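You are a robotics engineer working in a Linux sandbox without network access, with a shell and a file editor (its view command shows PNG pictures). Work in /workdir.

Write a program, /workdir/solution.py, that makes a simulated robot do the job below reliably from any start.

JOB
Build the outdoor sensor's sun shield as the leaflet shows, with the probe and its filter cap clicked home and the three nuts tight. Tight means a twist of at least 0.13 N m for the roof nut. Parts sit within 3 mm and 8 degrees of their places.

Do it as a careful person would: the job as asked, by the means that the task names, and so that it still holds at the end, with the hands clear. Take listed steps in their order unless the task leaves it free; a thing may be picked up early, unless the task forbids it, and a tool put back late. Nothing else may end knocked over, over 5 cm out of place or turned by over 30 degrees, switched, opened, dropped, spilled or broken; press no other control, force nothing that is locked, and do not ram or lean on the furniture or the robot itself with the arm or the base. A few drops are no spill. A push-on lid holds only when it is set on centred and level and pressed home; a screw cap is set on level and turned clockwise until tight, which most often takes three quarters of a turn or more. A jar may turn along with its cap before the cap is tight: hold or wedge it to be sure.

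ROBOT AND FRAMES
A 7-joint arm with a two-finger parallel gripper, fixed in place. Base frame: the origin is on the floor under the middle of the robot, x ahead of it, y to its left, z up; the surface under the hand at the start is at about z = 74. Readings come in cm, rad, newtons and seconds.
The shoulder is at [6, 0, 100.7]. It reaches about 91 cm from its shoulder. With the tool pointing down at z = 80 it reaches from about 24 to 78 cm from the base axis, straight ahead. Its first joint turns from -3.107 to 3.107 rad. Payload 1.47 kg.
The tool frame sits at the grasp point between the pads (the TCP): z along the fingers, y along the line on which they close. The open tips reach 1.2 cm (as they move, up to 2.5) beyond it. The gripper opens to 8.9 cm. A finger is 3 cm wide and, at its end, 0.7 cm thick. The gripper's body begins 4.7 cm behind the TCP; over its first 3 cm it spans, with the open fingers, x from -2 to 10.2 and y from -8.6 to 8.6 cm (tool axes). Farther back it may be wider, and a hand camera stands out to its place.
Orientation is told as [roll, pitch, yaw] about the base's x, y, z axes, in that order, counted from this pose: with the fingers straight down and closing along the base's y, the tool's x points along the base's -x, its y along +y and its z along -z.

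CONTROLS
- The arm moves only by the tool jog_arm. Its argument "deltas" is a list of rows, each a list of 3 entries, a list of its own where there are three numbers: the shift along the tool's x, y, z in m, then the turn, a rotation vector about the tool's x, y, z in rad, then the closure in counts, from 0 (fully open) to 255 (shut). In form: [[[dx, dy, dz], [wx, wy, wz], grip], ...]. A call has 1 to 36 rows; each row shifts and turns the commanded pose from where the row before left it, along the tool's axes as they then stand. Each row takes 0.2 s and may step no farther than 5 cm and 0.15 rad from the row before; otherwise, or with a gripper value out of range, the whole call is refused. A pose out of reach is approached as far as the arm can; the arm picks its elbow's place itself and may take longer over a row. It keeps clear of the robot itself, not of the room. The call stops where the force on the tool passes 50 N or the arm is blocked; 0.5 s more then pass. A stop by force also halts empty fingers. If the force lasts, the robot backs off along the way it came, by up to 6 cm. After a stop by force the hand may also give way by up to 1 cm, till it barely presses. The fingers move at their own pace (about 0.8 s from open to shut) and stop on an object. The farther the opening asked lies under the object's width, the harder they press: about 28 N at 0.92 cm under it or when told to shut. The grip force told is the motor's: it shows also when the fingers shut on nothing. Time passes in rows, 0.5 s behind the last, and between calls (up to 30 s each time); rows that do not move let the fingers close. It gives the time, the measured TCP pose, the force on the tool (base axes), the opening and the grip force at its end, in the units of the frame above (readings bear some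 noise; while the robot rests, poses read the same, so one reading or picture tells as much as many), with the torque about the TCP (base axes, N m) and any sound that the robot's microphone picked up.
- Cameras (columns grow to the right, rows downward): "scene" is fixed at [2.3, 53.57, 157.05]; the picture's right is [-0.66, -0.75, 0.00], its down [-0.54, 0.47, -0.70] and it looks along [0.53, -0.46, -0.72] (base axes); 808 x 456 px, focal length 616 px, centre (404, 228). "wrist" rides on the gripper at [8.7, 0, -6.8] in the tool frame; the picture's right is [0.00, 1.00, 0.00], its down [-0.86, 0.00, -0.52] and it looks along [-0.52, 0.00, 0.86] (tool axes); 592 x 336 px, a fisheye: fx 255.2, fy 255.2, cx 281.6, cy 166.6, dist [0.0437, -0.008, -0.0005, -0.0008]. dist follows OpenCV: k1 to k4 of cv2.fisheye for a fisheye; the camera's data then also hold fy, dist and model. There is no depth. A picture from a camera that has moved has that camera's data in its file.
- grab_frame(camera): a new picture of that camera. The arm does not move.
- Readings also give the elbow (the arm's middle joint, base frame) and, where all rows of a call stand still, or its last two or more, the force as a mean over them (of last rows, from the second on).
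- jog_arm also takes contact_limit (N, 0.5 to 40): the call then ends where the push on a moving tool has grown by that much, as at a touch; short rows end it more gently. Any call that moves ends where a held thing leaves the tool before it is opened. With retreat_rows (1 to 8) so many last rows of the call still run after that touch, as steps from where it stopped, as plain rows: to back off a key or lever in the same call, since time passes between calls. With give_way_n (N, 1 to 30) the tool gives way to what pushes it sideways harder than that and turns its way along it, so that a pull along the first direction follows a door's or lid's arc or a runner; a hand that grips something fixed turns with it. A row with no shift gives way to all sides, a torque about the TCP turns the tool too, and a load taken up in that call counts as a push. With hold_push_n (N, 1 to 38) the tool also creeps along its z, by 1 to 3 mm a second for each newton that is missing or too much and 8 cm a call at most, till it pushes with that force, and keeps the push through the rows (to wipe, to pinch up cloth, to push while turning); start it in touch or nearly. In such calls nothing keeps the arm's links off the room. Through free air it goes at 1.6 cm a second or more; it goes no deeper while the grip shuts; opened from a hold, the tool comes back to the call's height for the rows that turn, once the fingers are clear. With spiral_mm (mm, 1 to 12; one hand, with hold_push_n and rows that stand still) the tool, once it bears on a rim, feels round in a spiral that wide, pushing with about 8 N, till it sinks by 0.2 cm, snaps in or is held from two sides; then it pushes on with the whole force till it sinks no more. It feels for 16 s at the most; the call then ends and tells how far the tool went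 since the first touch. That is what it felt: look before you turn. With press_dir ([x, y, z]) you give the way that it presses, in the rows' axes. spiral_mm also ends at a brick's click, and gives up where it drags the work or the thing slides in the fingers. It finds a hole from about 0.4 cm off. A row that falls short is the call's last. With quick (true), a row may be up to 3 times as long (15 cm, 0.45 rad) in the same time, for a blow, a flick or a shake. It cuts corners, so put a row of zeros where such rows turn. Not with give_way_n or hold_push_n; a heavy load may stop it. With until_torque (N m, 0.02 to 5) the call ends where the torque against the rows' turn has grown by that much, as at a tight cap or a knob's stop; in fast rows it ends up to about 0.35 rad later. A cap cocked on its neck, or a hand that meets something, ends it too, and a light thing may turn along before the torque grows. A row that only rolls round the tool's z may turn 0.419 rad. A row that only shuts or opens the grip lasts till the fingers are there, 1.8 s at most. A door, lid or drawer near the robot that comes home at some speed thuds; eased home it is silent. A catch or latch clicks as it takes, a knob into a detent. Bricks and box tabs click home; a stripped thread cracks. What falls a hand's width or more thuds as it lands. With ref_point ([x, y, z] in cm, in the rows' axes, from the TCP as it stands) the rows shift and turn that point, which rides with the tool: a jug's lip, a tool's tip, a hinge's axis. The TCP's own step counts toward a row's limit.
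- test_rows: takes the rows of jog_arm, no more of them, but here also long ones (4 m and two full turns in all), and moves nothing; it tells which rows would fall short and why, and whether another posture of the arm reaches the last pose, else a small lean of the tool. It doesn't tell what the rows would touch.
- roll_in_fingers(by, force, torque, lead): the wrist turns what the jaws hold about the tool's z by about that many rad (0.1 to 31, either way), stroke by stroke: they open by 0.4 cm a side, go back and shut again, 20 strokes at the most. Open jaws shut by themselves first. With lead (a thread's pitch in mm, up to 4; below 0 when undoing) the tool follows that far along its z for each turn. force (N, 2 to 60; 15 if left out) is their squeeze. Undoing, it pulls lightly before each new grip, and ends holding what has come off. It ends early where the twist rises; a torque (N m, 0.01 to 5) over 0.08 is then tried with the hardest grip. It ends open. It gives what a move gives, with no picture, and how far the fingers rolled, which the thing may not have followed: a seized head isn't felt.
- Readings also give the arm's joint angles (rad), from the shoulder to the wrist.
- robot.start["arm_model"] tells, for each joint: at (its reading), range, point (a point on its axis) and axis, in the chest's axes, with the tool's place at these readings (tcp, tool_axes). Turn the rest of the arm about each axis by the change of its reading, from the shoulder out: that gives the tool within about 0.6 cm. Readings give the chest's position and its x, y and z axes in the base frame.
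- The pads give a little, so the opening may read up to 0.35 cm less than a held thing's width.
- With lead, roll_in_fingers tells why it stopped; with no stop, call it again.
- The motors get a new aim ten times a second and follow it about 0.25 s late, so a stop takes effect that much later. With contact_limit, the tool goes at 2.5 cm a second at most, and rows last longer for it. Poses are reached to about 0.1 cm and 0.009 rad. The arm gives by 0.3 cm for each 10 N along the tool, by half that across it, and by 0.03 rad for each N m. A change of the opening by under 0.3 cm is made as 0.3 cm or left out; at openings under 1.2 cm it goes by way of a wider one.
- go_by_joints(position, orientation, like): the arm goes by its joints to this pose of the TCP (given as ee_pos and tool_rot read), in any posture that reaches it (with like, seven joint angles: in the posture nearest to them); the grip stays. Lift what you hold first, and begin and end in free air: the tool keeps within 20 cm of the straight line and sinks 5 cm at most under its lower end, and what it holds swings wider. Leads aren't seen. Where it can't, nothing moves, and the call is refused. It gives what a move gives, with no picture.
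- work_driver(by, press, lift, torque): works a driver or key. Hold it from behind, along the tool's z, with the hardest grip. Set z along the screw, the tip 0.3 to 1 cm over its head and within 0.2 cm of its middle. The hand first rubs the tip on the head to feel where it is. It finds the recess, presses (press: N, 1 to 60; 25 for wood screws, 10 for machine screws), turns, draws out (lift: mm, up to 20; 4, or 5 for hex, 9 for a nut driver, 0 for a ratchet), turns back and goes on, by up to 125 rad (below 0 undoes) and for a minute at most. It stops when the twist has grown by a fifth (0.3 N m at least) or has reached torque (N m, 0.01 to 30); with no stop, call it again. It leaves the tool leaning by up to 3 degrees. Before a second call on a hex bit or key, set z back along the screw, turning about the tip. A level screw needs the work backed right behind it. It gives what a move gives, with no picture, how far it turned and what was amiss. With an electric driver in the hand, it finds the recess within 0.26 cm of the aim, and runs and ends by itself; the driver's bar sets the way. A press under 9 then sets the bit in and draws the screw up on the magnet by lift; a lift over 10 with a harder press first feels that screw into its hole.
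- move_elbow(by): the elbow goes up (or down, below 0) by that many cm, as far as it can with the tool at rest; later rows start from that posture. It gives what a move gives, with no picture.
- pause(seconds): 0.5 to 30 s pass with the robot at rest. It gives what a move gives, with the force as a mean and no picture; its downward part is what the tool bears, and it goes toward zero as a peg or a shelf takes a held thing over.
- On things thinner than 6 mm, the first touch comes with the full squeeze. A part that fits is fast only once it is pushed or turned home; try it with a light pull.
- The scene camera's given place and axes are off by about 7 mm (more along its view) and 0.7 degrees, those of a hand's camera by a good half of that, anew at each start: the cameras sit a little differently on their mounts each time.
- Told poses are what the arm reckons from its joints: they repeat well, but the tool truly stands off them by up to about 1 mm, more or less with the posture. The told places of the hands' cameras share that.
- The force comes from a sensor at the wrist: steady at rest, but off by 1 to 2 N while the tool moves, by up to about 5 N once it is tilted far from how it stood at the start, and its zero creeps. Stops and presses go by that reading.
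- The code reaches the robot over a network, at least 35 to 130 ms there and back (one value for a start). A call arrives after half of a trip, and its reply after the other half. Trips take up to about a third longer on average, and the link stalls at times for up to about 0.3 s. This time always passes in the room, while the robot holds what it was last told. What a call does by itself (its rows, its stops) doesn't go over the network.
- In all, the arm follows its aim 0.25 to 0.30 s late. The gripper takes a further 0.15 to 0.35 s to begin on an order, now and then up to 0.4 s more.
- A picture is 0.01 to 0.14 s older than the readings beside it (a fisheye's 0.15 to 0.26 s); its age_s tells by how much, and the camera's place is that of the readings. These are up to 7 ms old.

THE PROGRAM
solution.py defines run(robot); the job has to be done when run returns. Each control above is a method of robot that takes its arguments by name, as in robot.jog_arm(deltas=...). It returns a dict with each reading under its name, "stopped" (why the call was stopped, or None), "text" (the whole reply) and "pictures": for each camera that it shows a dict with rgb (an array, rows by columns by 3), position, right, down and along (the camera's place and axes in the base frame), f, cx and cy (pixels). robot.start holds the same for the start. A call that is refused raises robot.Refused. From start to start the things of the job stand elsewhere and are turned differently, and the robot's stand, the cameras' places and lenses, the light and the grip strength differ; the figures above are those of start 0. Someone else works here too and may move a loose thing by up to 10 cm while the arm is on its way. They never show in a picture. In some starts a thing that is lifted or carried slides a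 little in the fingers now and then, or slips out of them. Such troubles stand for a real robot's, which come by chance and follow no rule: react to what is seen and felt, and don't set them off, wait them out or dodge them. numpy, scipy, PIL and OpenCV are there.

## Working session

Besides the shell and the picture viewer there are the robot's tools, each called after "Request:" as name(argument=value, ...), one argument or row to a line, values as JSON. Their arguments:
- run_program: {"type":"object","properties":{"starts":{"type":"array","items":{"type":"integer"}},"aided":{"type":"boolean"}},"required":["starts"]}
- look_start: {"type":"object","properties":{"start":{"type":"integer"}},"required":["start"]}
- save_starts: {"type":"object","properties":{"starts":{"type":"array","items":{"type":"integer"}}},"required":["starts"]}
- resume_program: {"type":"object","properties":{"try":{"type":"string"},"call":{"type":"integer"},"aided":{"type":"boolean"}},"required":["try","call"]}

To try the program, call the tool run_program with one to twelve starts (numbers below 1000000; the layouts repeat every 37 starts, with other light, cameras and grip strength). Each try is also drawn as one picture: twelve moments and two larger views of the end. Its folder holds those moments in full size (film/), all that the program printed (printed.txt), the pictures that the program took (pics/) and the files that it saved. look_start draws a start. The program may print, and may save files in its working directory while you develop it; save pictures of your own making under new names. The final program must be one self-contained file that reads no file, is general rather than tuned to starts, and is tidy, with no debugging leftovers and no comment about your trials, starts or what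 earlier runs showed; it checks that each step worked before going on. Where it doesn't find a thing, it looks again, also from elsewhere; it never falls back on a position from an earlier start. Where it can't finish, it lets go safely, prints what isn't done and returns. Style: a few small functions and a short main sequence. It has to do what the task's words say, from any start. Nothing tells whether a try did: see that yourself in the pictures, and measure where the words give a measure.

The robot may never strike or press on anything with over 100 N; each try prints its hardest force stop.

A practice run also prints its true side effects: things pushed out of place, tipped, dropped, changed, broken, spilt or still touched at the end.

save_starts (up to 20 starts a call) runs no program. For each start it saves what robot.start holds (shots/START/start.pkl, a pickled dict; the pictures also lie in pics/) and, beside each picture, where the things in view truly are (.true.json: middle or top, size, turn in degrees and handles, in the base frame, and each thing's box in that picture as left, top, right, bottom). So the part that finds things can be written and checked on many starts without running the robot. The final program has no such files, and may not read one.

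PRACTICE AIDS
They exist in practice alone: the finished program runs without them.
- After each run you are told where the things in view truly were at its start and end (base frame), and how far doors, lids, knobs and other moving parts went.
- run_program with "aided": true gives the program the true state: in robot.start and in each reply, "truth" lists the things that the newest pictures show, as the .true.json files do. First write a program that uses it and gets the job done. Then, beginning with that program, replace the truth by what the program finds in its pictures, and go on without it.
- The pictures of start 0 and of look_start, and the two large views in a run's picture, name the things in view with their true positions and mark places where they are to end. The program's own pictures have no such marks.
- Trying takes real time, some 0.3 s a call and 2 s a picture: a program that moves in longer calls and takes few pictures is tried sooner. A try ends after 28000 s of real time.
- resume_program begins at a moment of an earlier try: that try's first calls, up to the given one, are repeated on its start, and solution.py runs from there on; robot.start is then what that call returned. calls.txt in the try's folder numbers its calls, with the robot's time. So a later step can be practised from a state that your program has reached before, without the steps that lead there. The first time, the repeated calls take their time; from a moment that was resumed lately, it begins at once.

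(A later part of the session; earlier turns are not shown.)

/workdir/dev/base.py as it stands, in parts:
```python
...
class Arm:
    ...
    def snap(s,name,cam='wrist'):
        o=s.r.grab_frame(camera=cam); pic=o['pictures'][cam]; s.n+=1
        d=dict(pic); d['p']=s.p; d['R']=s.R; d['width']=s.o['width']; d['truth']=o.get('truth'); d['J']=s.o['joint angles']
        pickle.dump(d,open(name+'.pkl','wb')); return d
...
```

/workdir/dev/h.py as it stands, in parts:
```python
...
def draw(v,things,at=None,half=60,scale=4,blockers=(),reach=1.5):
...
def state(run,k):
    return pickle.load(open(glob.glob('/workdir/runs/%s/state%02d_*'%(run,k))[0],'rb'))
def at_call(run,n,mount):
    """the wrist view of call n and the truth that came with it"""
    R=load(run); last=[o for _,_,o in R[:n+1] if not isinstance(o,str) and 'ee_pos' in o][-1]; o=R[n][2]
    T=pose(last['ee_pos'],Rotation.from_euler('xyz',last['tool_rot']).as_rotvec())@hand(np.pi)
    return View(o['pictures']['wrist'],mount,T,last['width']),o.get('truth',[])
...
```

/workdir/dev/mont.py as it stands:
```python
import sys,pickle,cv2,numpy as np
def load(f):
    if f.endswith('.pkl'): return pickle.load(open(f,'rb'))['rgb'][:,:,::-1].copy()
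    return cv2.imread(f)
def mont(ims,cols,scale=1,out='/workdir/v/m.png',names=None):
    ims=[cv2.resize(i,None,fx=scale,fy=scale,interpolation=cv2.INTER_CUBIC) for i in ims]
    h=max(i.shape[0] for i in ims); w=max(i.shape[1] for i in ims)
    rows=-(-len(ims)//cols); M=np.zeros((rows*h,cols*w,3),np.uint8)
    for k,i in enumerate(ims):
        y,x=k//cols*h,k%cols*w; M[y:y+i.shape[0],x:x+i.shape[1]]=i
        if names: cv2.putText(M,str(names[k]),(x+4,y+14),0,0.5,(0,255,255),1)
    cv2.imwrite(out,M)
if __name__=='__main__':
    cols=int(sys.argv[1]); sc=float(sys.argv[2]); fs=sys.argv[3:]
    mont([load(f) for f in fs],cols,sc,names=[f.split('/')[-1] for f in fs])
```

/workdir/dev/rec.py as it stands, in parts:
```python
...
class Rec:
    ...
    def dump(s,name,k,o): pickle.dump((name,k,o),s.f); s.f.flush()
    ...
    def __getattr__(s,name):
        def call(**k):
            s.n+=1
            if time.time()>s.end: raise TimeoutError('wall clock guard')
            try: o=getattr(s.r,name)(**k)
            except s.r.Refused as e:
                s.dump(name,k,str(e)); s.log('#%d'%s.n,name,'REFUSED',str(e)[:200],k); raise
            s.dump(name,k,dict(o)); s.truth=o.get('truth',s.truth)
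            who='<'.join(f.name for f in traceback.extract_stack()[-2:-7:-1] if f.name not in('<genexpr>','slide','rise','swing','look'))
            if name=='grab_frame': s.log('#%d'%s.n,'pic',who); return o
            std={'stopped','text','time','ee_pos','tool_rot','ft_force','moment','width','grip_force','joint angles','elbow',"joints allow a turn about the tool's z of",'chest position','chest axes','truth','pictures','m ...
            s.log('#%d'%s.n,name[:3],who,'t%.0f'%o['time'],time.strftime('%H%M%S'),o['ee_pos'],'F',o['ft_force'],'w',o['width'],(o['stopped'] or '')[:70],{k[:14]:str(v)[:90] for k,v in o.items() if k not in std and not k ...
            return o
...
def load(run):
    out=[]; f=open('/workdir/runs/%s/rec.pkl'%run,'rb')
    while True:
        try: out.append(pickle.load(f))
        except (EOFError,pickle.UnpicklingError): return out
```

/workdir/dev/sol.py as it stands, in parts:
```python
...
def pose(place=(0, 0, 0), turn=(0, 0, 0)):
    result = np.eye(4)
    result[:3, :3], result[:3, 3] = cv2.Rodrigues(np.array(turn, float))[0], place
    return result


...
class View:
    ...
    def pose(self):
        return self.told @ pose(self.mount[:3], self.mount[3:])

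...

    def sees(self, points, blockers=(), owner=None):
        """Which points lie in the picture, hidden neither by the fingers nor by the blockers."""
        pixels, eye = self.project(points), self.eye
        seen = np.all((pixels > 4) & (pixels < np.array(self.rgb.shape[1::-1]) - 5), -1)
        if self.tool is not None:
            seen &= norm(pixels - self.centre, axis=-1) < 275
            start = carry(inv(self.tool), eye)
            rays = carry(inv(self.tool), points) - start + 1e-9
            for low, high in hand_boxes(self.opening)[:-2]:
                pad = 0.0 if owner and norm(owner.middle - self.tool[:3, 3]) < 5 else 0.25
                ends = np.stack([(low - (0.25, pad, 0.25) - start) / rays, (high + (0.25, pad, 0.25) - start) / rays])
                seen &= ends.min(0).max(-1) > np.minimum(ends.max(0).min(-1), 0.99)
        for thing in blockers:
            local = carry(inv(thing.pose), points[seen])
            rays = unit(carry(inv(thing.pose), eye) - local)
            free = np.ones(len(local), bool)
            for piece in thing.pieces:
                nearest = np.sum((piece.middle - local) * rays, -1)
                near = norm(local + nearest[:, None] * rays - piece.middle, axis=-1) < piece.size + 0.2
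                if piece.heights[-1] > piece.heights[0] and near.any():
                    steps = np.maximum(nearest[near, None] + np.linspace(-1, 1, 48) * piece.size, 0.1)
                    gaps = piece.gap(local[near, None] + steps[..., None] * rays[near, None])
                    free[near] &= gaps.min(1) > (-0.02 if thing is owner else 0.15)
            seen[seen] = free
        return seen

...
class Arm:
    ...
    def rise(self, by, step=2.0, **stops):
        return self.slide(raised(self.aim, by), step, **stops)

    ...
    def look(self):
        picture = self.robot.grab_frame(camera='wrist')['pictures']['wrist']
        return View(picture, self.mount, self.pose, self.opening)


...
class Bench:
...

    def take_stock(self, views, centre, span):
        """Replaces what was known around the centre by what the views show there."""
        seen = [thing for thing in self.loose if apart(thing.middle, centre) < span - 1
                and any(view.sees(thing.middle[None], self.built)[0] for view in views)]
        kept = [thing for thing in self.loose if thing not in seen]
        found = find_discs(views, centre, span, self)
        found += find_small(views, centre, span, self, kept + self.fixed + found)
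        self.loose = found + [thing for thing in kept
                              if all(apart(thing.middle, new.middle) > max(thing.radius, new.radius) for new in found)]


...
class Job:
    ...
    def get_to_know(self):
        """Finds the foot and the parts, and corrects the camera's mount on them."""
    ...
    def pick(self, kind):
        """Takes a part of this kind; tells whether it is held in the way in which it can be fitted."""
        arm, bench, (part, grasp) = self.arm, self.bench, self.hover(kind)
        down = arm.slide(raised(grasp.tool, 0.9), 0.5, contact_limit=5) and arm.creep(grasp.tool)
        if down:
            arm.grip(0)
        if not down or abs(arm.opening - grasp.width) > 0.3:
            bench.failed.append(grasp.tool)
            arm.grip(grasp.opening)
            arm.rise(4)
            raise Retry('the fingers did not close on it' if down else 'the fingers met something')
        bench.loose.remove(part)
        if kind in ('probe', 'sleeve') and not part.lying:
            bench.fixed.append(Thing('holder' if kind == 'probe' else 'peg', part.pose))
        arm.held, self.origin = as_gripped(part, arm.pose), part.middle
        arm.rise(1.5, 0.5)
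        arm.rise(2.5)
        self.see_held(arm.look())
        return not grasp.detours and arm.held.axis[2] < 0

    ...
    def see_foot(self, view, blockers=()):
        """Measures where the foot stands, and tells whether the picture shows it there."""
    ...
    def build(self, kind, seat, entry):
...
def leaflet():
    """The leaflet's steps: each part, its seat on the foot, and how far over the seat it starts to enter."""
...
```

```bash
cd /workdir; for s in 8; do echo "#### $s"; cut -c1-175 runs/017_start$s/log.txt | sed -n '/== step 2/,$p' | grep -v 'creep<\|travel<\|pic view_of\|jog pick\|grip<hover\|pic hover' | sed 's/<fit_part<build//; s/<fit_part//; s/stopped in row/STOP/; s/: the force on.*//' | head -120; done
```

```text
#### 8
== step 2 ring cpu 33
   > refit ring [53.59  8.61 76.32] 0.77 -0.95
   > grasp 0.47 0 False -45.8
   > refit ring [53.57  8.66 76.31] 0.68 -0.78
   > grasp 0.48 0 False -45.52
#214 jog grip<pick t338 231726 [53.03, 9.25, 79.05] F [-0.1, 0.2, 0.0] w 4.88  
#217 pic pick<build<run<<module>
   > held False 0.71 [-0.07  0.01 -0.04] 0.23 0.71 [-0.06  0.01 -0.05] 0.23
   > place 0.67 -61.63
#220 pic sight<approach
   > held False 0.6 [ 0.04 -0.03  0.04] 0.06 0.6 [ 0.04 -0.03  0.04] 0.05
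   > foot 0.71 [ 56.66 -11.34  75.  ] [-0.07  0.15 -0.02] [0.04 0.01 1.35]
#226 jog thread_on t356 231843 [56.26, -10.62, 94.16] F [0.2, 0.6, -0.3] w 4.88  
   > feel True [-0.01 -0.01 -0.7 ] [0.4 0.5 0.1]
#227 jog lower t361 231905 [56.29, -10.66, 86.34] F [-0.5, 2.4, 0.1] w 4.88  
#228 jog grip<let_go t362 231909 [56.29, -10.73, 86.35] F [0.0, 0.3, 0.0] w 5.4  
#229 jog is_seated t365 231914 [56.23, -10.67, 92.39] F [-0.1, 0.0, -0.3] w 5.4  
#230 pic is_seated<run
   > foot 0.65 [ 56.65 -11.34  75.03] [-0.02 -0.    0.03] [0.07 0.23 0.36]
   > placed ring 0.65 [-0.03  0.02 -0.01]
   T [('d foot', [56.8, -11.3, 82.9], 0), ('e ring', [56.7, -11.3, 78.0], 0)]
#231 jog run<<module> t366 231919 [56.24, -10.68, 92.36] F [-0.1, 0.1, -0.2] w 5.4  
== step 3 ring cpu 34
   > refit ring [ 53.77 -31.4   76.3 ] 0.73 -0.95
   > grasp 0.46 0 False -68.72
   > refit ring [ 53.78 -31.33  76.29] 0.7 -0.84
   > grasp 0.46 0 False -68.77
#244 jog grip<pick t383 232004 [53.58, -30.51, 79.0] F [0.0, 0.1, -0.1] w 4.88  
#247 pic pick<build<run<<module>
   > held False 0.7 [-0.03 -0.08  0.03] 0.15 0.7 [-0.03 -0.08  0.03] 0.16
   > place 0.65 -59.91
#251 pic sight<approach
   > held False 0.59 [-0.02  0.02  0.  ] 0.17 0.59 [-0.02  0.02 -0.  ] 0.18
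   > foot 0.8 [ 56.38 -11.02  75.  ] [-0.26  0.32 -0.03] [-0.09 -0.2  -1.03]
#257 jog thread_on t398 232103 [56.02, -10.15, 94.79] F [0.0, 0.3, 0.2] w 4.88 STOP 7
   > feel False [-0.01  0.05 -0.01] [0.1 0.2 0.9]
#258 jog thread_on t400 232110 [55.97, -10.25, 95.66] F [0.0, 0.4, -0.6] w 4.88  
#262 jog thread_on t404 232131 [56.04, -10.26, 94.82] F [0.1, 0.5, 0.1] w 4.88 STOP 7
   > feel False [ 0.01 -0.06  0.02] [0.  0.1 0.8]
#263 jog thread_on t406 232137 [56.05, -10.2, 95.66] F [-0.1, 0.3, -0.8] w 4.88  
#269 jog thread_on t413 232207 [56.0, -10.09, 94.8] F [-0.1, 0.2, 0.1] w 4.88 STOP 8
   > feel False [-0.03  0.11  0.  ] [-0.1 -0.1  0.5]
#270 jog thread_on t416 232216 [56.02, -10.27, 95.56] F [-0.2, 0.2, -0.9] w 4.88  
#276 jog thread_on t422 232241 [56.07, -10.23, 94.8] F [0.1, 0.4, 0.3] w 4.88 STOP 6
   > feel False [ 0.04 -0.03  0.  ] [0.1 0.4 1. ]
#277 jog thread_on t423 232246 [55.98, -10.17, 95.68] F [-0.2, 0.2, -0.7] w 4.88  
#278 pic sight<thread_on
   > held False 0.61 [-0.02  0.06 -0.  ] 0.12 0.61 [-0.02  0.06 -0.  ] 0.13
   > foot 0.73 [ 56.42 -10.98  74.99] [ 0.03  0.05 -0.01] [ 0.01 -0.02  0.32]
#284 jog thread_on t429 232314 [55.99, -10.18, 94.79] F [0.1, 0.0, 0.4] w 4.88 STOP 6
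   > feel False [-0.08  0.04  0.  ] [ 0.1 -0.1  1.1]
#285 jog thread_on t431 232320 [56.06, -10.29, 95.67] F [-0.1, 0.4, -0.6] w 4.88  
#291 jog thread_on t438 232349 [56.22, -10.34, 94.52] F [0.0, -0.6, -0.1] w 4.88 STOP 8
   > feel False [ 0.15 -0.12 -0.27] [ 0.1 -0.9  0.4]
#292 jog thread_on t439 232355 [56.07, -10.16, 95.8] F [-0.2, 0.1, -0.5] w 4.88  
#296 jog thread_on t444 232414 [56.01, -10.1, 94.78] F [-0.3, 0.2, 0.1] w 4.88 STOP 6
   > feel False [-0.06  0.12 -0.01] [ 0.  -0.1  0.9]
#297 jog thread_on t445 232421 [56.04, -10.19, 95.71] F [-0.1, 0.3, -0.7] w 4.88  
#303 jog thread_on t452 232451 [56.25, -10.34, 94.51] F [0.5, -0.5, 0.3] w 4.88 STOP 9
   > feel False [ 0.18 -0.12 -0.28] [ 0.3 -0.6  0.8]
#304 jog thread_on t454 232457 [55.97, -10.11, 95.65] F [0.0, 0.2, -0.6] w 4.88  
#310 jog thread_on t460 232523 [56.04, -10.24, 94.74] F [0.6, -0.7, 0.1] w 4.88 STOP 6
   > feel False [-0.03 -0.02 -0.05] [ 0.3 -1.   0.6]
#311 jog thread_on t461 232529 [55.95, -10.17, 95.73] F [0.1, 0.0, -0.8] w 4.88  
#312 pic sight<thread_on
   > held False 0.61 [ 0.04 -0.02  0.  ] 0.01 0.61 [ 0.04 -0.02  0.  ] 0.01
   > foot 0.82 [ 56.43 -11.01  74.99] [ 0.02 -0.03  0.  ] [-0.    0.01  0.04]
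#316 jog thread_on t466 232554 [56.1, -10.38, 94.53] F [1.5, -1.5, 0.6] w 4.88 STOP 8
   > feel False [ 0.06 -0.15 -0.26] [ 1.6 -1.6  1.4]
#317 jog thread_on t468 232601 [55.99, -10.12, 95.66] F [0.0, 0.0, -0.6] w 4.88  
#322 jog thread_on t474 232627 [56.18, -10.44, 94.3] F [0.9, 0.4, -0.7] w 4.88 STOP 9
   > feel False [ 0.14 -0.21 -0.49] [ 1.1  0.1 -0.1]
#323 jog thread_on t476 232634 [55.94, -10.18, 95.82] F [-0.1, 0.4, -0.8] w 4.88  
   !! ring: it does not go on; looking again
#327 jog put_down<build<run t487 232716 [54.03, -29.67, 79.27] F [-0.3, 0.1, -0.4] w 4.88  
#328 jog put_down<build t488 232723 [54.08, -29.7, 79.01] F [-0.4, 0.5, 1.4] w 4.88  
#329 jog grip<put_down t490 232728 [54.08, -29.7, 78.91] F [-0.2, 0.4, -0.2] w 6.08  
#330 jog put_down<build t491 232731 [54.06, -29.68, 81.93] F [-0.2, 0.2, -0.5] w 6.08  
   > refit ring [ 54.66 -29.16  76.29] 0.76 -0.95
   > grasp 0.5 0 False 30.26
   > refit ring [ 54.82 -29.27  76.27] 0.71 -0.88
   > grasp 0.5 0 False 29.86
#351 jog grip<pick t525 232929 [54.13, -29.68, 78.97] F [-1.1, 0.8, 2.9] w 4.88  
#354 pic pick<build<run<<module>
   > held False 0.7 [ 0.03 -0.03  0.01] 0.1 0.7 [ 0.03 -0.03  0.01] 0.1
   > place 0.69 -59.22
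#358 pic sight<approach
   > held False 0.63 [0.01 0.02 0.01] 0.26 0.63 [0.01 0.02 0.01] 0.28
   > foot 0.74 [ 56.4  -10.99  75.  ] [-0.27  0.33  0.01] [-0.01  0.01 -1.5 ]
#364 jog thread_on t544 233055 [56.13, -10.31, 94.62] F [0.4, -0.8, -0.1] w 4.88 STOP 7
   > feel False [ 0.1  -0.08 -0.18] [ 0.6 -0.7  0.4]
#365 jog thread_on t545 233101 [55.94, -10.15, 95.73] F [-0.1, 0.1, -0.8] w 4.88  
#371 jog thread_on t552 233131 [56.11, -10.35, 94.58] F [1.4, -1.6, 0.3] w 4.88 STOP 8
   > feel False [ 0.08 -0.12 -0.22] [ 1.3 -1.7  1. ]
#372 jog thread_on t554 233139 [55.99, -10.13, 95.72] F [0.0, 0.1, -0.8] w 4.88  
#378 jog thread_on t560 233208 [56.17, -10.38, 94.47] F [0.1, -0.5, 0.3] w 4.88 STOP 9
   > feel False [ 0.14 -0.15 -0.33] [ 0.2 -0.7  1. ]
#379 jog thread_on t562 233216 [55.98, -10.22, 95.74] F [-0.1, 0.0, -1.0] w 4.88  
#385 jog thread_on t569 233244 [56.1, -10.29, 94.61] F [0.5, -1.0, 0.1] w 4.88 STOP 7
   > feel False [ 0.07 -0.06 -0.19] [ 0.8 -1.3  0.8]
#386 jog thread_on t570 233250 [55.98, -10.17, 95.76] F [-0.1, 0.3, -0.7] w 4.88  
#387 pic sight<thread_on
   > held False 0.62 [ 0.02  0.01 -0.01] 0.11 0.62 [ 0.02  0.01 -0.01] 0.06
   > foot 0.75 [ 56.47 -11.    74.98] [ 0.06 -0.01 -0.02] [ 0.01 -0.   -0.84]
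#393 jog thread_on t577 233326 [56.24, -10.38, 94.5] F [0.1, -0.9, 0.0] w 4.88 STOP 9
   > feel False [ 0.14 -0.16 -0.28] [ 0.2 -0.9  0.6]
#394 jog thread_on t579 233333 [56.1, -10.09, 95.7] F [0.2, -0.2, -0.4] w 4.88  
#400 jog thread_on t586 233401 [56.08, -10.38, 94.56] F [1.2, -1.9, 0.8] w 4.88 STOP 8
   > feel False [-0.02 -0.16 -0.22] [ 1.2 -2.   1.6]
#401 jog thread_on t587 233408 [56.06, -10.19, 95.64] F [0.0, 0.0, -0.5] w 4.88  
#407 jog thread_on t594 233438 [56.16, -10.41, 94.38] F [0.4, 0.1, -0.2] w 4.88 STOP 9
   > feel False [ 0.06 -0.19 -0.4 ] [0.7 0.3 0.6]
#408 jog thread_on t596 233446 [56.01, -10.19, 95.76] F [-0.3, 0.0, -0.6] w 4.88  
#414 jog thread_on t602 233516 [56.32, -10.48, 94.0] F [-0.1, 0.2, -0.6] w 4.88  
   > feel True [ 0.22 -0.26 -0.78] [ 0.3 -0.2 -0.1]
#415 jog lower t607 233544 [56.31, -10.51, 86.44] F [-0.6, 0.2, -0.5] w 4.88  
#416 jog grip<let_go t608 233549 [56.31, -10.52, 86.44] F [-0.3, 0.0, -0.1] w 5.4  
#417 jog is_seated t612 233557 [56.42, -10.53, 92.49] F [0.0, 0.2, -0.3] w 5.4  
#418 pic is_seated<run
   > foot 0.55 [ 56.42 -11.03  74.99] [-0.05 -0.03  0.01] [0.05 0.06 0.13]
```

```bash
cd /workdir; cat > dev/t17.py <<'E'
from h import *
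import sol
run,step,n=sys.argv[1],int(sys.argv[2]),int(sys.argv[3])
job=state(run,step)[0]; v,tr=at_call(run,n,job.arm.mount); b=job.bench; print(job.arm.mount,[ (t['name'],t['centre']) for t in tr if 'foot' in t['name']])
im=[draw(v,b.built,scale=2)]
sol.note=print; job.see_foot(v); im.append(draw(v,b.built,scale=2))
cv2.imwrite('v/m.png',np.vstack([i[100:,200:1000] for i in im]))
E
python3 dev/t17.py 017_start8 3 251
```

```text
[0.171 0.497 0.383 0.006 0.004 0.005] [('shield foot', [56.8, -11.3, 82.9])]
foot 0.18704459 [ 56.383 -11.029  74.941] [-0.264  0.313 -0.088] [-0.052 -0.179 -1.166]
```

View /workdir/v/m.png

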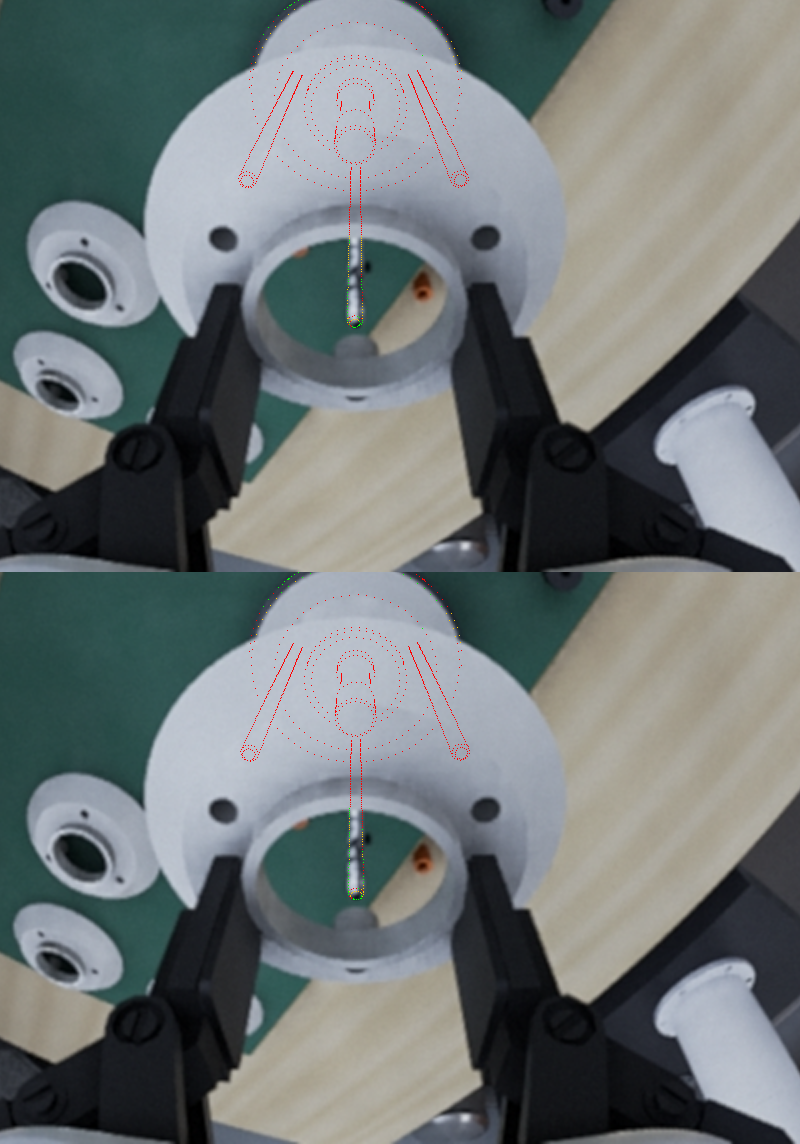

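```bash
cd /workdir; cat > dev/short.sh <<'E'
#!/bin/bash
# short.sh run from-step [to-step]
sed -n "/== step $2 /,/== step ${3:-99} /p" runs/$1/log.txt | awk '/^#/{n=$1; if($0~/REFUSED/) print n" REFUSED"; else if($0~/heard|stopped/ && $0!~/thread_on/) print substr($0,1,150); else if ($0~/ pic (sight|is_seated)/) printf "%s ",n; next} {print substr($0,1,170)}' | grep -v '> refit\|> grasp' | sed -E 's/ +/ /g; s/\[ /[/g; s/ \]/]/g; s/stopped in row/STOP/; s/: the force on.*//' | awk '/> feel/{gsub(/> feel|False|True/,""); printf "f%s",$0; f=1; next} {if(f)print ""; f=0; print}'
E
chmod +x dev/short.sh; dev/short.sh 017_start18 2 | cut -c1-330 | head -100
```

```text
== step 2 ring cpu 29
 > held False 0.73 [0.07 0.06 -0.05] 0.22 0.73 [0.06 0.06 -0.04] 0.26
 > place 0.68 -61.11
#241 > held False 0.7 [-0.03 -0.03 0.01] 0.14 0.71 [-0.03 -0.03 0.01] 0.15
 > foot 0.72 [57.07 -9.95 75.] [-0.08 0.02 0.04] [0.02 0.1 -2.41]
f   [-0.02 0.01 -0.24] [0.2 -0.3 0.6]f   [0.01 -0.03 -0.2] [-0.3 0.5 0.5]f   [-0.05 0.05 -0.24] [0.5 0. 0.8]f   [0.06 0.01 -0.25] [-0.2 0.1 0.4]
#268 > held False 0.67 [-0.05 0.08 -0.01] 1.15 0.67 [-0.05 0.08 -0.01] 1.25
 > foot 0.7 [57.04 -9.95 75.] [-0.02 0.01 0.] [0.01 -0.02 -0.26]
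f   [-0.04 0.03 -0.22] [0. 1. 0.6]f   [0.1 -0.17 -0.02] [-0.3 -0.2 0.5]f   [-0.03 0.07 -0.23] [0.2 -0.3 1.]f   [0.11 -0.06 -0.05] [-0.1 -0.1 1.]f   [-0.05 0.05 -0.24] [0.5 0.2 0.8]
#300 > held False 0.69 [-0. -0.02 0.02] 0.26 0.69 [-0. -0.02 0.02] 0.28
 > foot 0.71 [57.06 -9.97 75.01] [0.02 -0.02 0.01] [-0.01 -0.01 0.19]
f   [-0.03 -0.2 -0.02] [0. 0. 1.3]f   [-0.01 0.08 -0.24] [-0.5 -0.4 0.4]
 !! ring: it does not go on; looking again
 > held False 0.74 [-0.03 -0.06 -0.03] 0.46 0.74 [-0.03 -0.06 -0.03] 0.45
 > place 0.7 -59.91
#348 > held False 0.67 [-0.07 -0. -0.04] 0.05 0.66 [-0.06 -0. -0.04] 0.06
 > foot 0.78 [57.1 -9.97 75.03] [-0.04 -0.02 0.03] [-0.02 0. 0.36]
f   [0.01 -0. -0.7] [0. -0.4 -0.2]
#356 > foot 0.78 [57.11 -10.02 75.08] [0.01 -0.05 0.04] [-0.04 -0.03 -0.76]
 > placed ring 0.73 [-0.03 0.01 -0.08]
 T [('d foot', [57.0, -10.0, 82.9], 0), ('e ring', [57.1, -10.1, 78.0], 0)]
== step 3 ring cpu 38
 > held False 0.73 [0.07 0.01 0.01] 0.23 0.73 [0.06 0.01 0.02] 0.18
 > place 0.7 -60.43
#378 > held False 0.67 [-0. 0.03 0.04] 0.21 0.67 [-0. 0.03 0.04] 0.23
 > foot 0.86 [56.92 -9.65 75.] [-0.19 0.37 -0.08] [0.06 0.04 -0.32]
f   [0.06 -0.1 -0.25] [0.1 -0.6 0.2]f   [0.04 -0.06 -0.37] [0.1 -0.5 0.1]f   [-0.01 -0.03 -0.14] [0.9 -2.5 -0.6]f   [0.03 -0.04 -0.54] [1. -2.3 -0.5]
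#404 > held False 0.68 [0.06 -0.17 -0.01] 5.08 0.68 [0.07 -0.18 -0.01] 5.53
 > foot 0.88 [56.91 -9.68 74.99] [-0.01 -0.03 -0.] [0.01 -0.01 1.06]
f   [0.08 -0.14 -0.66] [1.2 -1.9 -0.2]
#412 > foot 0.63 [56.9 -9.64 74.92] [-0.01 0.04 -0.08] [-0.01 -0.03 -0.98]
 > placed ring 0.4 [0.02 -0.02 -0.53]
 !! ring: it is not in its place; looking again
 > held False 0.75 [0.01 0.07 -0.01] 0.46 0.74 [0.01 0.07 -0.01] 0.5
 > place 0.64 -42.43
#438 > held False 0.67 [0.01 0.02 -0.01] 0.08 0.67 [0.01 0.02 -0.01] 0.08
 > foot 0.37 [57.08 -9.94 75.] [-0.11 0.07 0.08] [-0. 0.05 -1.05]
f   [-0.03 -0.02 -0.68] [0.1 0.3 0.]
#445 jog lower<fit_part t614 233500 [56.55, -9.55, 93.48] F [-1.4, 0.0, 0.7] w 4.88 STOP 5
#448 > foot 0.18 [57.11 -9.95 75.03] [0.03 -0.01 0.03] [-0.06 -0.02 -2.11]
 > placed ring 0.26 [-0.01 -0.04 -0.11]
 !! ring: it is not in its place; looking again
 > held False 0.77 [0.03 0.01 -0.08] 0.13 0.77 [0.03 0.01 -0.08] 0.09
 > place 0.58 -45.41
#476 > held False 0.7 [0. 0.02 0.03] 0.18 0.7 [0. 0.02 0.03] 0.2
 > foot 0.26 [57.09 -9.88 75.01] [-0.09 0.16 0.01] [-0.01 0.01 -1.15]
f   [0.05 0.01 0.18] [-0.2 0.3 1.2]f   [0.02 -0.05 0.19] [0. -1.5 -0.1]f   [-0.07 0.09 0.19] [-0.1 -0.1 1.]f   [0.16 0.1 0.21] [-0.2 0. 0.9]
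#503 > held False 0.7 [0.02 0.04 0.01] 0.79 0.7 [0.02 0.04 0.01] 0.86
 > foot 0.6 [56.92 -9.71 75.01] [-0.16 0.18 0.] [-0.02 0.03 -4.47]
f   [-0.1 -0.08 0.17] [-0.2 0. 0.6]f   [0.12 -0.18 0.2] [0.1 0.5 0.8]f   [-0.11 0.1 0.17] [0.1 0.1 0.7]f   [0.18 -0.02 0.17] [-0.2 -0.3 0.3]f   [-0.09 0. 0.17] [-0.1 0. 0.6]
#537 > held False 0.69 [-0.05 0. 0.03] 0.62 0.69 [-0.05 0.01 0.03] 0.68
 > foot 0.64 [56.86 -9.73 75.] [-0.07 -0.03 -0.01] [0.03 -0.02 -1.58]
f   [-0.03 -0.12 0.22] [0.2 0.2 0.2]f   [0.05 0.11 0.23] [0.2 0.4 0.5]
 !! ring: it does not go on; looking again
 > held False 0.77 [0.03 -0.09 -0.03] 0.19 0.76 [0.02 -0.09 -0.03] 0.2
 > place 0.55 -2.1
#586 > held False 0.7 [-0.08 0.09 -0.02] 0.26 0.7 [-0.08 0.09 -0.02] 0.3
 > foot 0.54 [56.73 -10.02 75.] [-0.42 -0.01 0.01] [-0.01 -0.01 -0.24]
f   [0.04 -0.04 0.17] [0.2 0.1 0.8]f   [0.12 0.04 0.16] [0. 0. 0.6]f   [-0.11 -0.03 0.18] [-0.1 0.1 1.]f   [0.01 0.14 0.2] [-0.3 -0.1 1.]
#615 > held False 0.7 [-0.02 -0.04 0.03] 0.38 0.7 [-0.02 -0.04 0.03] 0.39
 > foot 0.55 [56.68 -10.04 75.] [-0.04 -0.02 0.] [0. 0. 0.15]
f   [0.06 -0.14 0.19] [0.1 -0.1 0.7]f   [0.24 -0.02 0.2] [-0.1 -0.1 0.8]f   [-0.1 0.03 0.18] [0. -0.1 0.7]f   [0.15 0.09 0.19] [-0.3 0. 1.1]f   [-0.1 -0.15 0.2] [0. 0.2 1.1]
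#651 > held False 0.7 [0.04 0.02 -0.] 0.08 0.7 [0.04 0.02 -0.] 0.09
 > foot 0.55 [56.7 -10.02 75.01] [0.02 0.01 0.] [-0.01 -0. -0.5]
f   [0.11 -0.18 0.18] [0.1 0. 0.5]f   [-0.08 0.09 0.21] [-0.2 0. 1.1]
 !! ring: it does not go on; looking again
#668 jog put_down<build t866 235445 [64.75, 7.43, 78.96] F [-1.4, -0.1, 0.6] w 4.88 STOP 4
 > held False 0.76 [0.02 -0.08 -0.04] 0.3 0.76 [0.02 -0.08 -0.04] 0.32
 > place 0.64 -43.12
#699 > held False 0.69 [-0.11 0.02 -0.01] 0.08 0.69 [-0.1 0.02 -0.01] 0.05
 > foot 0.33 [57.07 -10. 75.01] [-0.13 0.03 0.] [0.01 -0.01 0.7]
f   [-0. 0.02 0.81] [0. 0. -1.2]f   [0.09 -0.08 0.89] [0.2 0.1 0.2]f   [-0.09 0.03 0.26] [-0.1 0.1 0.5]f   [0.06 -0.03 0.24] [-0.2 0.1 0.6]
#721 > held False 0.7 [-0.05 -0.05 0.05] 2.16 0.71 [-0.05 -0.05 0.05] 2.33
 > foot 0.38 [57.05 -10.04 75.01] [-0.02 -0.04 -0.] [0.01 -0. 1.64]
f   [-0.04 -0.04 0.23] [0.2 0. 0.7]f   [0.02 -0.08 0.24] [0. 0.1 0.8]f   [-0.15 0.13 0.23] [-0.1 0.1 1.]f   [0.23 -0.06 0.23] [0.1 0.1 0.7]f   [-0.06 -0.02 0.24] [-0.1 -0.3 0.7]
#756 > held False 0.69 [0.01 -0.01 -0.] 0.3 0.68 [0.01 -0.01 -0.] 0.33
 > foot 0.53 [56.77 -9.75 75.01] [-0.28 0.29 0.] [-0.01 0.01 -0.31]
f   [0.01 -0.15 0.27] [0.7 0.2 -1.6]f   [0.02 0.12 0.25] [-0.9 -0.3 -2.3]
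 !! ring: it does not go on; looking again
#773 jog put_down<build<run t990 000743 [64.76, 7.42, 80.51] F [-2.0, 0.1, 1.0] w 4.88 STOP 3
 > held False 0.75 [-0.01 -0.05 0.03] 0.54 0.76 [-0.02 -0.05 0.04] 0.53
 > place 0.71 32.81
#850 > held False 0.7 [-0. -0.06 0.05] 0.16 0.7 [-0.01 -0.06 0.05] 0.19
 > foot 0.55 [56.78 -10.36 75.] [0.13 -0.66 -0.] [-0.01 0. -0.29]
f   [0.07 0.08 -0.72] [-0.1 0.1 0.2]
#857 jog lower<fit_part t1134 001615 [56.38, -10.65, 93.38] F [-1.2, -0.2, 1.0] w 4.88 STOP 5
#860 > foot 0.24 [56.81 -10.34 75.02] [0.03 0.02 0.01] [0.02 -0.02 -0.91]
 > placed ring 0.15 [0.01 0.01 -0.81]
 !! ring: it is not in its place; looking again
Traceback (most recent call last):
 File "/workdir/dev/main.py", line 25, in run
 job.build(*step)
 ~~~~~~~~~^^^^^^^
 File "/workdir/dev/sol.py", line 1245, in build
 if self.pick(kind):
 ~~~~~~~~~^^^^^^
 File "/workdir/dev/sol.py", line 1032, in pick
 arm, bench, (part, grasp) = self.arm, self.bench, self.hover(kind)
 ~~~~~~~~~~^^^^^^
 File "/workdir/dev/sol.py", line 1011, in hover
```

```bash
cd /workdir; dev/short.sh 017_start9 2 13 | grep -v '> held False\|> place ' | cut -c1-260 | head -100
```

```text
== step 2 ring cpu 37
 > foot 0.77 [56.98 -9.93 75.] [-0.1 0.1 0.01] [0.09 0.18 -0.37]
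f   [0.05 -0.01 -0.75] [-0.3 -0.4 0.]
#200 jog grip<let_go t316 231609 [56.52, -9.29, 89.44] F [0.1, -0.2, 0.3] w 5.47 {'heard': 'thud'}
#202 > foot 0.75 [56.98 -9.92 74.99] [-0.01 0.02 -0.02] [0.02 0.15 0.06]
 > placed ring 0.72 [-0.02 0.02 -0.06]
 T [('d foot', [57.0, -10.0, 82.9], 0), ('e ring', [57.0, -10.0, 78.0], 0)]
== step 3 ring cpu 38
 > foot 0.61 [56.94 -9.88 75.03] [-0.04 0.03 0.04] [-0.04 -0.16 -0.08]
f   [0.03 0.02 -0.65] [-0.1 0.1 0.4]
#232 > foot 0.76 [56.94 -9.97 74.95] [0. -0.09 -0.08] [-0. 0.17 -0.15]
 > placed ring 0.68 [-0.01 0. -0.03]
 T [('d foot', [57.0, -10.0, 82.9], 0), ('e ring', [57.0, -10.0, 79.6], 0), ('e ring', [57.0, -10.0, 78.0], 0)]
== step 4 ring cpu 40
 > foot 0.54 [56.96 -9.99 75.03] [0.03 -0.02 0.08] [0.02 -0.17 -0.46]
f   [0.01 0.08 -0.46] [-0.2 -0.1 0.5]f   [0.01 -0.06 -0.36] [-0.2 0.7 0.4]f   [0.01 0.09 -0.48] [-0.2 0.6 -0.2]f   [0.14 0.06 -0.44] [-0.3 0. 0.6]
 > foot 0.55 [56.96 -9.96 74.99] [-0. 0.03 -0.03] [0.01 0.01 -0.35]
f   [-0. 0.04 -0.48] [0.3 0.9 1.2]f   [0.07 -0.11 -0.28] [-1.1 1.8 0.7]f   [0.06 -0.02 -0.41] [-0.7 0.6 0.6]f   [-0.04 0.16 -0.53] [1.6 0.4 1.5]f   [0.07 0.05 -0.52] [-0.2 0.2 0.3]
 > foot 0.5 [56.94 -9.98 74.98] [-0.02 -0.02 -0.01] [-0. 0.02 0.41]
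f   [-0.08 0.09 -0.48] [0.5 0.5 0.9]f   [-0.03 0.06 -0.56] [1.7 2.6 -0.9]
 !! ring: it does not go on; looking again
 > foot 0.53 [57. -9.97 74.99] [-0.04 0.04 0.] [0.01 -0.02 0.27]
f   [0.03 0.04 -0.71] [0.1 0.1 0.]
#367 > foot 0.77 [56.95 -9.94 74.95] [-0.06 0.03 -0.03] [-0.06 0.2 0.16]
 > placed ring 0.7 [-0.01 0.01 -0.03]
 T [('d foot', [57.0, -10.0, 82.9], 0), ('e ring', [57.0, -10.0, 79.6], 0), ('e ring', [57.0, -10.0, 78.0], 0), ('e ring', [57.0, -10.0, 81.2], 0)]
== step 5 ring cpu 48
 > foot 0.53 [56.99 -9.97 75.03] [0.05 -0.03 0.07] [0.04 -0.21 -0.73]
f   [-0.01 0.06 -0.48] [0.2 -0.2 -0.1]f   [-0.01 0.02 -0.55] [-0.1 -0.2 -0.3]f   [-0.02 0.11 -0.69] [0.9 -0.3 -0.2]
#408 > foot 0.78 [56.97 -9.95 74.94] [-0.02 0.02 -0.09] [-0.01 0.14 0.64]
 > placed ring 0.71 [-0. -0.01 -0.04]
 T [('e ring', [57.0, -10.0, 79.6], 0), ('e ring', [57.0, -10.0, 82.8], 0), ('e ring', [57.0, -10.0, 78.0], 0), ('e ring', [57.0, -10.0, 81.2], 0)]
== step 6 ring cpu 49
 > foot 0.57 [56.95 -9.96 75.01] [-0.02 -0.01 0.07] [0.02 -0.12 -0.09]
f   [-0. 0.03 -0.38] [0. 0.1 0.]f   [0.06 -0.01 -0.3] [0. -0.2 0.8]f   [-0.07 0.11 -0.72] [0.1 -0.3 0.2]
#450 > foot 0.76 [56.97 -9.95 74.95] [0.02 0. -0.07] [-0.02 0.02 -0.17]
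 > placed ring 0.69 [-0.01 -0.01 -0.04]
 T [('e ring', [57.0, -10.0, 84.4], 0), ('e ring', [57.0, -10.0, 82.8], 0), ('e ring', [57.0, -10.0, 78.0], 0), ('e ring', [57.0, -10.0, 81.2], 0)]
== step 7 ring cpu 50
#469 jog put_down<build<run t686 234017 [63.22, 18.29, 79.98] F [-0.1, 0.1, 0.1] w 1.2 STOP 4: the held thing left the tool; the commanded p
 > foot 0.55 [56.95 -9.93 75.02] [-0.02 0.02 0.07] [0.01 -0.04 0.09]
f   [0.06 0.03 -0.69] [0.7 0.1 -0.2]
#499 > foot 0.72 [56.93 -9.97 74.86] [-0.03 -0.03 -0.15] [-0.03 0.1 -0.32]
 > placed ring 0.69 [-0.01 -0.01 -0.02]
 T [('e ring', [57.0, -10.0, 82.8], 0), ('e ring', [57.0, -10.0, 78.0], 0), ('e ring', [57.0, -10.0, 81.2], 0), ('e ring', [57.0, -10.1, 86.0], 0)]
== step 8 shut louvre cpu 52
 !! shut louvre: it slipped out of the fingers; looking again
 > foot 0.36 [56.97 -9.96 75.] [0.04 0.08 0.14] [0.04 -0.11 0.]
f   [0.05 0.03 -0.37] [0.1 0.2 0.5]f   [0.08 0.02 -0.33] [-0.6 0.2 1.1]f   [-0.06 0.11 -0.73] [0.5 0.1 0.1]
#586 > foot 0.57 [56.93 -9.93 74.87] [-0.04 0.03 -0.13] [-0.06 0.03 0.46]
 > placed shut louvre 0.64 [-0. -0.05 -0.08]
 T [('e ring', [57.0, -10.0, 78.0], 0), ('e ring', [57.0, -10.0, 81.2], 0), ('e ring', [57.0, -10.1, 86.0], 0), ('louvre', [56.9, -10.0, 87.6], 0)]
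== step 9 sleeve cpu 60
 > foot 0.55 [56.96 -9.97 74.94] [0.03 -0.04 0.07] [0.07 -0.11 -0.05]
f   [0.02 -0.05 -0.59] [1.2 0.3 -0.5]f   [0.04 0.01 -0.68] [0. 0.1 0.3]
#627 > foot 0.59 [56.98 -9.97 74.94] [0.01 -0. 0.] [0.01 -0.02 -0.03]
 > placed sleeve 0.7 [0. -0.05 -0.15]
 T [('d foot', [57.0, -10.0, 82.9], 0), ('sleeve', [60.3, -10.0, 88.9], 0)]
== step 10 sleeve cpu 65
 > held True 0.42 [0.07 -0.09 -0.] 0.0 0.59 [0.23 -0. 0.4] 26.07
#652 > held True 0.34 [-0.03 -0.1 0.03] 0.0 0.63 [0.03 -0. 0.18] 1.25
 > foot 0.6 [56.91 -9.98 74.96] [-0.07 -0. 0.02] [-0.05 0.07 0.36]
f   [0.09 0.05 0.74] [-0.4 0. 0.6]f   [0.16 -0.01 0.69] [0.3 0. -0.1]f   [-0.12 0.02 0.77] [-0.2 -0.1 0.3]f   [-0. 0.09 0.77] [0. 0.1 0.1]
 > foot 0.6 [56.87 -9.95 75.] [-0.04 0.03 0.04] [0.01 0.02 0.68]
f   [0.04 -0.14 0.68] [0.3 -0.2 -0.1]f   [0.18 -0.03 0.65] [-0.4 0. 0.2]f   [-0.09 0.04 0.24] [3.6 0.4 -4.1]f   [-0.13 -0.02 0.2] [-0.4 -0.2 0.7]f   [0.28 0.08 0.34] [5.1 0.4 -6.]
#700 > held True 0.1 [-0. -0.1 0.04] 0.0 0.69 [-0.01 -0. 0.12] 0.28
 > foot 0.58 [56.88 -9.93 74.97] [0.01 0.02 -0.03] [-0.02 -0. -0.95]
f   [0.17 0.05 0.42] [0. -0.2 -0.1]f   [-0.02 -0.07 0.23] [0.7 0. -1.8]
 !! sleeve: it does not go on; looking again
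 > foot 0.61 [56.98 -9.94 74.92] [-0.12 -0. -0.05] [0.03 -0.02 1.3]
f   [0.05 -0. -0.22] [2.2 -0.1 -0.8]f   [0.08 0.1 -0.69] [0.1 0.4 -0.1]
#769 > foot 0.56 [56.96 -9.94 74.93] [-0.02 0. 0.01] [0.01 -0.01 0.02]
 > placed sleeve 0.73 [0.01 0.03 -0.08]
 T [('d foot', [57.0, -10.0, 82.9], 0), ('sleeve', [55.4, -7.1, 88.9], 0), ('sleeve', [60.3, -10.0, 88.9], 0)]
== step 11 sleeve cpu 82
 > foot 0.73 [56.93 -10.08 74.96] [-0.03 -0.14 0.03] [-0.02 0.08 -1.53]
f   [0.01 0.02 -0.68] [0.4 -0.2 0.1]
#800 > foot 0.68 [56.99 -9.99 74.94] [0.06 0.09 -0.02] [-0.02 -0. 0.04]
 > placed sleeve 0.67 [-0.01 -0.03 0.]
 T [('d foot', [57.0, -10.0, 82.9], 0), ('sleeve', [55.4, -7.1, 88.9], 0), ('sleeve', [60.3, -10.0, 88.9], 0), ('sleeve', [55.3, -12.8, 88.9], 180)]
== step 12 roof cpu 84
 > foot 0.39 [57.01 -9.85 75.01] [0.02 0.14 0.07] [0.01 -0.06 0.]
f   [0.04 0.04 -0.71] [0.3 -0.2 0.5]
#829 > foot 0.64 [57.04 -9.98 74.92] [0.03 -0.13 -0.09] [0.03 0.03 0.54]
 > placed roof 0.49 [0.01 0.01 -0.07]
 T [('sleeve', [55.4, -7.1, 88.9], 0), ('sleeve', [60.3, -10.0, 88.9], 0), ('sleeve', [55.3, -12.8, 88.9], 180), ('d roof', [57.1, -10.0, 90.2], 0)]
== step 13 nut cpu 85
```

```bash
cd /workdir; sed -n '/== step 10 /,/== step 11 /p' runs/017_start9/log.txt | cut -c1-150 | grep -v 'creep<' | head -42
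```

```text
== step 10 sleeve cpu 65
#629 go_ travel<view_of<find<hover t901 235539 [58.8, 1.05, 86.88] F [-0.2, -0.7, 0.1] w 1.73  
#630 pic view_of<find<hover<pick
#631 jog travel<view_of t902 235546 [58.83, 1.0, 92.84] F [-0.1, -0.4, 0.4] w 1.73  
#632 go_ travel<view_of<find<hover t905 235551 [53.07, 4.33, 89.06] F [-0.2, 0.0, 0.6] w 1.73  
#633 jog travel<view_of<find t908 235559 [53.14, 4.25, 83.1] F [-0.1, -0.5, 0.7] w 1.73  
#634 pic view_of<find<hover<pick
   > refit sleeve [60.4   0.07 75.89] 0.72 0.97
   > grasp 0.77 0 True 75.0
#635 jog grip<hover t911 235611 [53.11, 4.24, 83.09] F [-0.1, -0.5, 0.6] w 2.83  
#636 jog travel<hover t913 235619 [53.06, 4.3, 93.11] F [-0.2, -0.3, 0.7] w 2.83  
#637 go_ travel<hover<pick<build t917 235631 [60.52, 0.61, 81.63] F [-0.1, -0.6, 0.3] w 2.83  
#638 pic hover<pick<build<run
   > refit sleeve [60.52 -0.04 75.9 ] 0.67 1.0
   > grasp 0.76 0 True 75.0
#639 jog pick<build<run t921 235644 [60.62, 0.52, 79.04] F [-0.1, -0.3, 0.4] w 2.83  
#645 jog grip<pick t927 235703 [60.62, 0.49, 78.14] F [-1.5, 0.4, 0.9] w 1.16  
#646 jog pick<build t928 235710 [60.64, 0.46, 79.7] F [0.0, -0.6, 0.3] w 1.16  
#647 jog pick<build t929 235714 [60.59, 0.45, 82.18] F [-0.2, -0.5, 0.4] w 1.16  
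#648 pic pick<build<run<<module>
   > held True 0.42 [ 0.07 -0.09 -0.  ] 0.0 0.59 [ 0.23 -0.    0.4 ] 26.07
#649 jog travel<approach t930 235721 [60.6, 0.5, 85.23] F [-0.3, -0.4, 0.1] w 1.16  
#650 go_ travel<approach<fit_part<build t933 235732 [56.82, -7.18, 100.32] F [-0.3, -0.1, -0.1] w 1.16  
#651 jog travel<approach<fit_part t936 235745 [56.86, -7.22, 94.29] F [-0.2, -0.3, 0.5] w 1.16  
   > place 1.78 -0.44
#652 pic sight<approach<fit_part<build
   > held True 0.34 [-0.03 -0.1   0.03] 0.0 0.63 [ 0.03 -0.    0.18] 1.25
   > foot 0.6 [56.91 -9.98 74.96] [-0.07 -0.    0.02] [-0.05  0.07  0.36]
#656 jog thread_on<fit_part t941 235854 [56.89, -7.15, 93.61] F [-0.4, 0.0, 1.0] w 1.16 stopped in row 2: the force on the tool changed by as much as 
   > feel False [0.09 0.05 0.74] [-0.4  0.   0.6]
#657 jog thread_on<fit_part<build t941 235905 [56.69, -7.11, 93.8] F [-0.2, -0.1, 0.3] w 1.16  
#661 jog thread_on<fit_part t946 000020 [56.96, -7.21, 93.56] F [0.0, -0.3, 0.5] w 1.16 stopped in row 3: the force on the tool changed by as much as 
   > feel False [ 0.16 -0.01  0.69] [ 0.3  0.  -0.1]
#662 jog thread_on<fit_part<build t946 000031 [56.81, -7.19, 93.79] F [0.0, -0.2, 0.3] w 1.16  
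#665 jog thread_on<fit_part t950 000129 [56.68, -7.18, 93.64] F [-0.6, -0.2, 0.4] w 1.16 stopped in row 3: the force on the tool changed by as much as
   > feel False [-0.12  0.02  0.77] [-0.2 -0.1  0.3]
#666 jog thread_on<fit_part<build t951 000142 [56.81, -7.19, 93.71] F [-0.4, -0.3, 0.2] w 1.16  
#669 jog thread_on<fit_part t954 000243 [56.8, -7.11, 93.64] F [-0.2, -0.4, 0.6] w 1.16 stopped in row 4: the force on the tool changed by as much as 
   > feel False [-0.    0.09  0.77] [0.  0.1 0.1]
#670 jog thread_on<fit_part<build t955 000256 [56.79, -7.2, 93.73] F [-0.2, -0.1, 0.2] w 1.16  
#671 pic sight<thread_on<fit_part<build
   > held False 0.69 [ 0.    0.01 -0.03] 0.0 0.71 [ 0.03 -0.   -0.03] 0.28
```

```bash
cd /workdir; cat > dev/crop.py <<'E'
"""crop.py run scale x y w h cols n1 n2 ... : montage of recorded wrist pictures"""
import sys,cv2,numpy as np
sys.path.insert(0,'/workdir/dev')
from rec import load
R=load(sys.argv[1]); s=float(sys.argv[2]); x,y,w,h,c=map(int,sys.argv[3:8]); ims=[]
for n in map(int,sys.argv[8:]):
    im=cv2.resize(np.uint8(R[n][2]['pictures']['wrist']['rgb'])[y:y+h,x:x+w,::-1],None,fx=s,fy=s,interpolation=cv2.INTER_CUBIC)
    cv2.putText(im,str(n),(4,16),0,.55,(0,255,255),1); ims.append(im)
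ims+=[ims[0]*0]*(-len(ims)%c); cv2.imwrite('/workdir/v/m.png',np.vstack([np.hstack(ims[k:k+c]) for k in range(0,len(ims),c)]))
E
python3 dev/crop.py 017_start9 2.5 215 150 135 150 4 $(grep -A400 '== step 10 ' runs/017_start9/log.txt | grep ' pic \(hover\|pick\|sight\)' | head -4 | sed 's/#//; s/ .*//')
```

```text
(no output)
```

View /workdir/v/m.png

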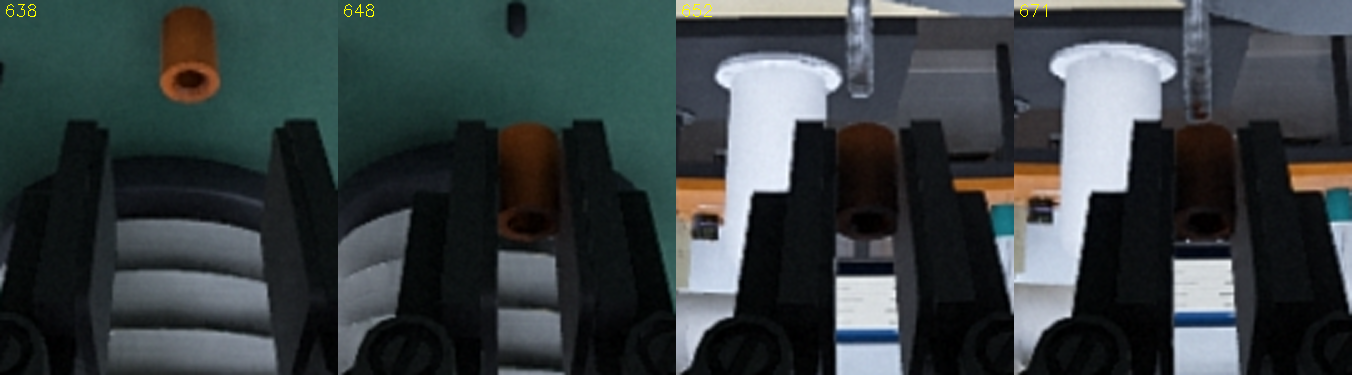

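```bash
cd /workdir; mkdir -p data old; cp dev/sol.py old/sol017.py; cat > dev/harvest.py <<'E'
"""harvest.py oldcode run... : replays runs with the code that made them, saves the state before each measurement"""
import sys,pickle,copy,types,importlib.util
sys.path.insert(0,'/workdir/dev')
from rec import load
spec=importlib.util.spec_from_file_location('sol',sys.argv[1]); sol=importlib.util.module_from_spec(spec); sys.modules['sol']=sol; spec.loader.exec_module(sol)
import numpy as np
class Replay:
    class Refused(Exception): pass
    def __init__(s,run): s.R=load(run); s.start=s.R[0][2]; s.n=0; s.pic=0
    def __getattr__(s,name):
        def call(**k):
            s.n+=1; nm,_,o=s.R[s.n]; assert nm==name,(s.n,nm,name)
            if isinstance(o,str): raise s.Refused(o)
            if nm=='grab_frame': s.pic=s.n
            return o
        return call
orig={k:getattr(sol.Job,k) for k in('see_held','see_foot','refit','take_stock')}
for run in sys.argv[2:]:
    r=Replay(run); out=[]; step=[-1]
    def hook(name):
        def f(job,*a):
            arm=job.arm; snap=lambda: dict(held=copy.deepcopy(arm.held),bench=copy.deepcopy(job.bench))
            d=dict(what=name,run=run,n=r.pic,step=step[0],mount=arm.mount.copy(),pose=arm.pose.copy(),opening=arm.opening,by=sys._getframe(1).f_code.co_name,before=snap())
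            if name=='see_foot': d['blockers']=copy.deepcopy(a[1]) if len(a)>1 else []
            if name=='refit': d['part']=copy.deepcopy(a[1])
            out.append(d); res=orig[name](job,*a); d['after']=snap(); d['truth']=r.R[r.pic][2].get('truth',[]); d['last']=r.pic
            if name=='refit': d['fitted']=copy.deepcopy(a[1])
            return res
        return f
    for k in orig: setattr(sol.Job,k,hook(k))
    sol.print=lambda *a:None
    try:
        job=sol.Job(r); job.get_to_know()
        for k,st in enumerate(sol.leaflet()):
            step[0]=k; job.arm.rise(0); job.build(*st)
    except BaseException as e: print(run,r.n,len(r.R),repr(e)[:80])
    pickle.dump(out,open('/workdir/data/%s.pkl'%run,'wb'))
E
(python3 dev/harvest.py old/sol017.py 017_start{1,0,15,27,29,16} > v/h1.txt 2>&1 &  python3 dev/harvest.py old/sol017.py 017_start{18,7,33,9,17,8} > v/h2.txt 2>&1; wait); cat v/h1.txt v/h2.txt
```

```text
017_start1 728 728 IndexError('list index out of range')
017_start0 175 176 GiveUp('no probe is to be seen')
017_start15 317 318 GiveUp('the cap could not be fitted')
017_start27 42 43 GiveUp('there is no place to put the probe down')
017_start29 179 180 GiveUp('the arm finds no place to look from')
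017_start16 819 820 GiveUp('no ring is to be seen')
017_start18 930 931 GiveUp('no ring is to be seen')
017_start7 336 337 GiveUp('the probe could not be fitted')
017_start33 51 52 GiveUp('there is no place to put the probe down')
017_start9 909 909 IndexError('list index out of range')
017_start17 971 972 GiveUp('the ring could not be fitted')
017_start8 519 520 GiveUp('the foot is not to be seen')
```

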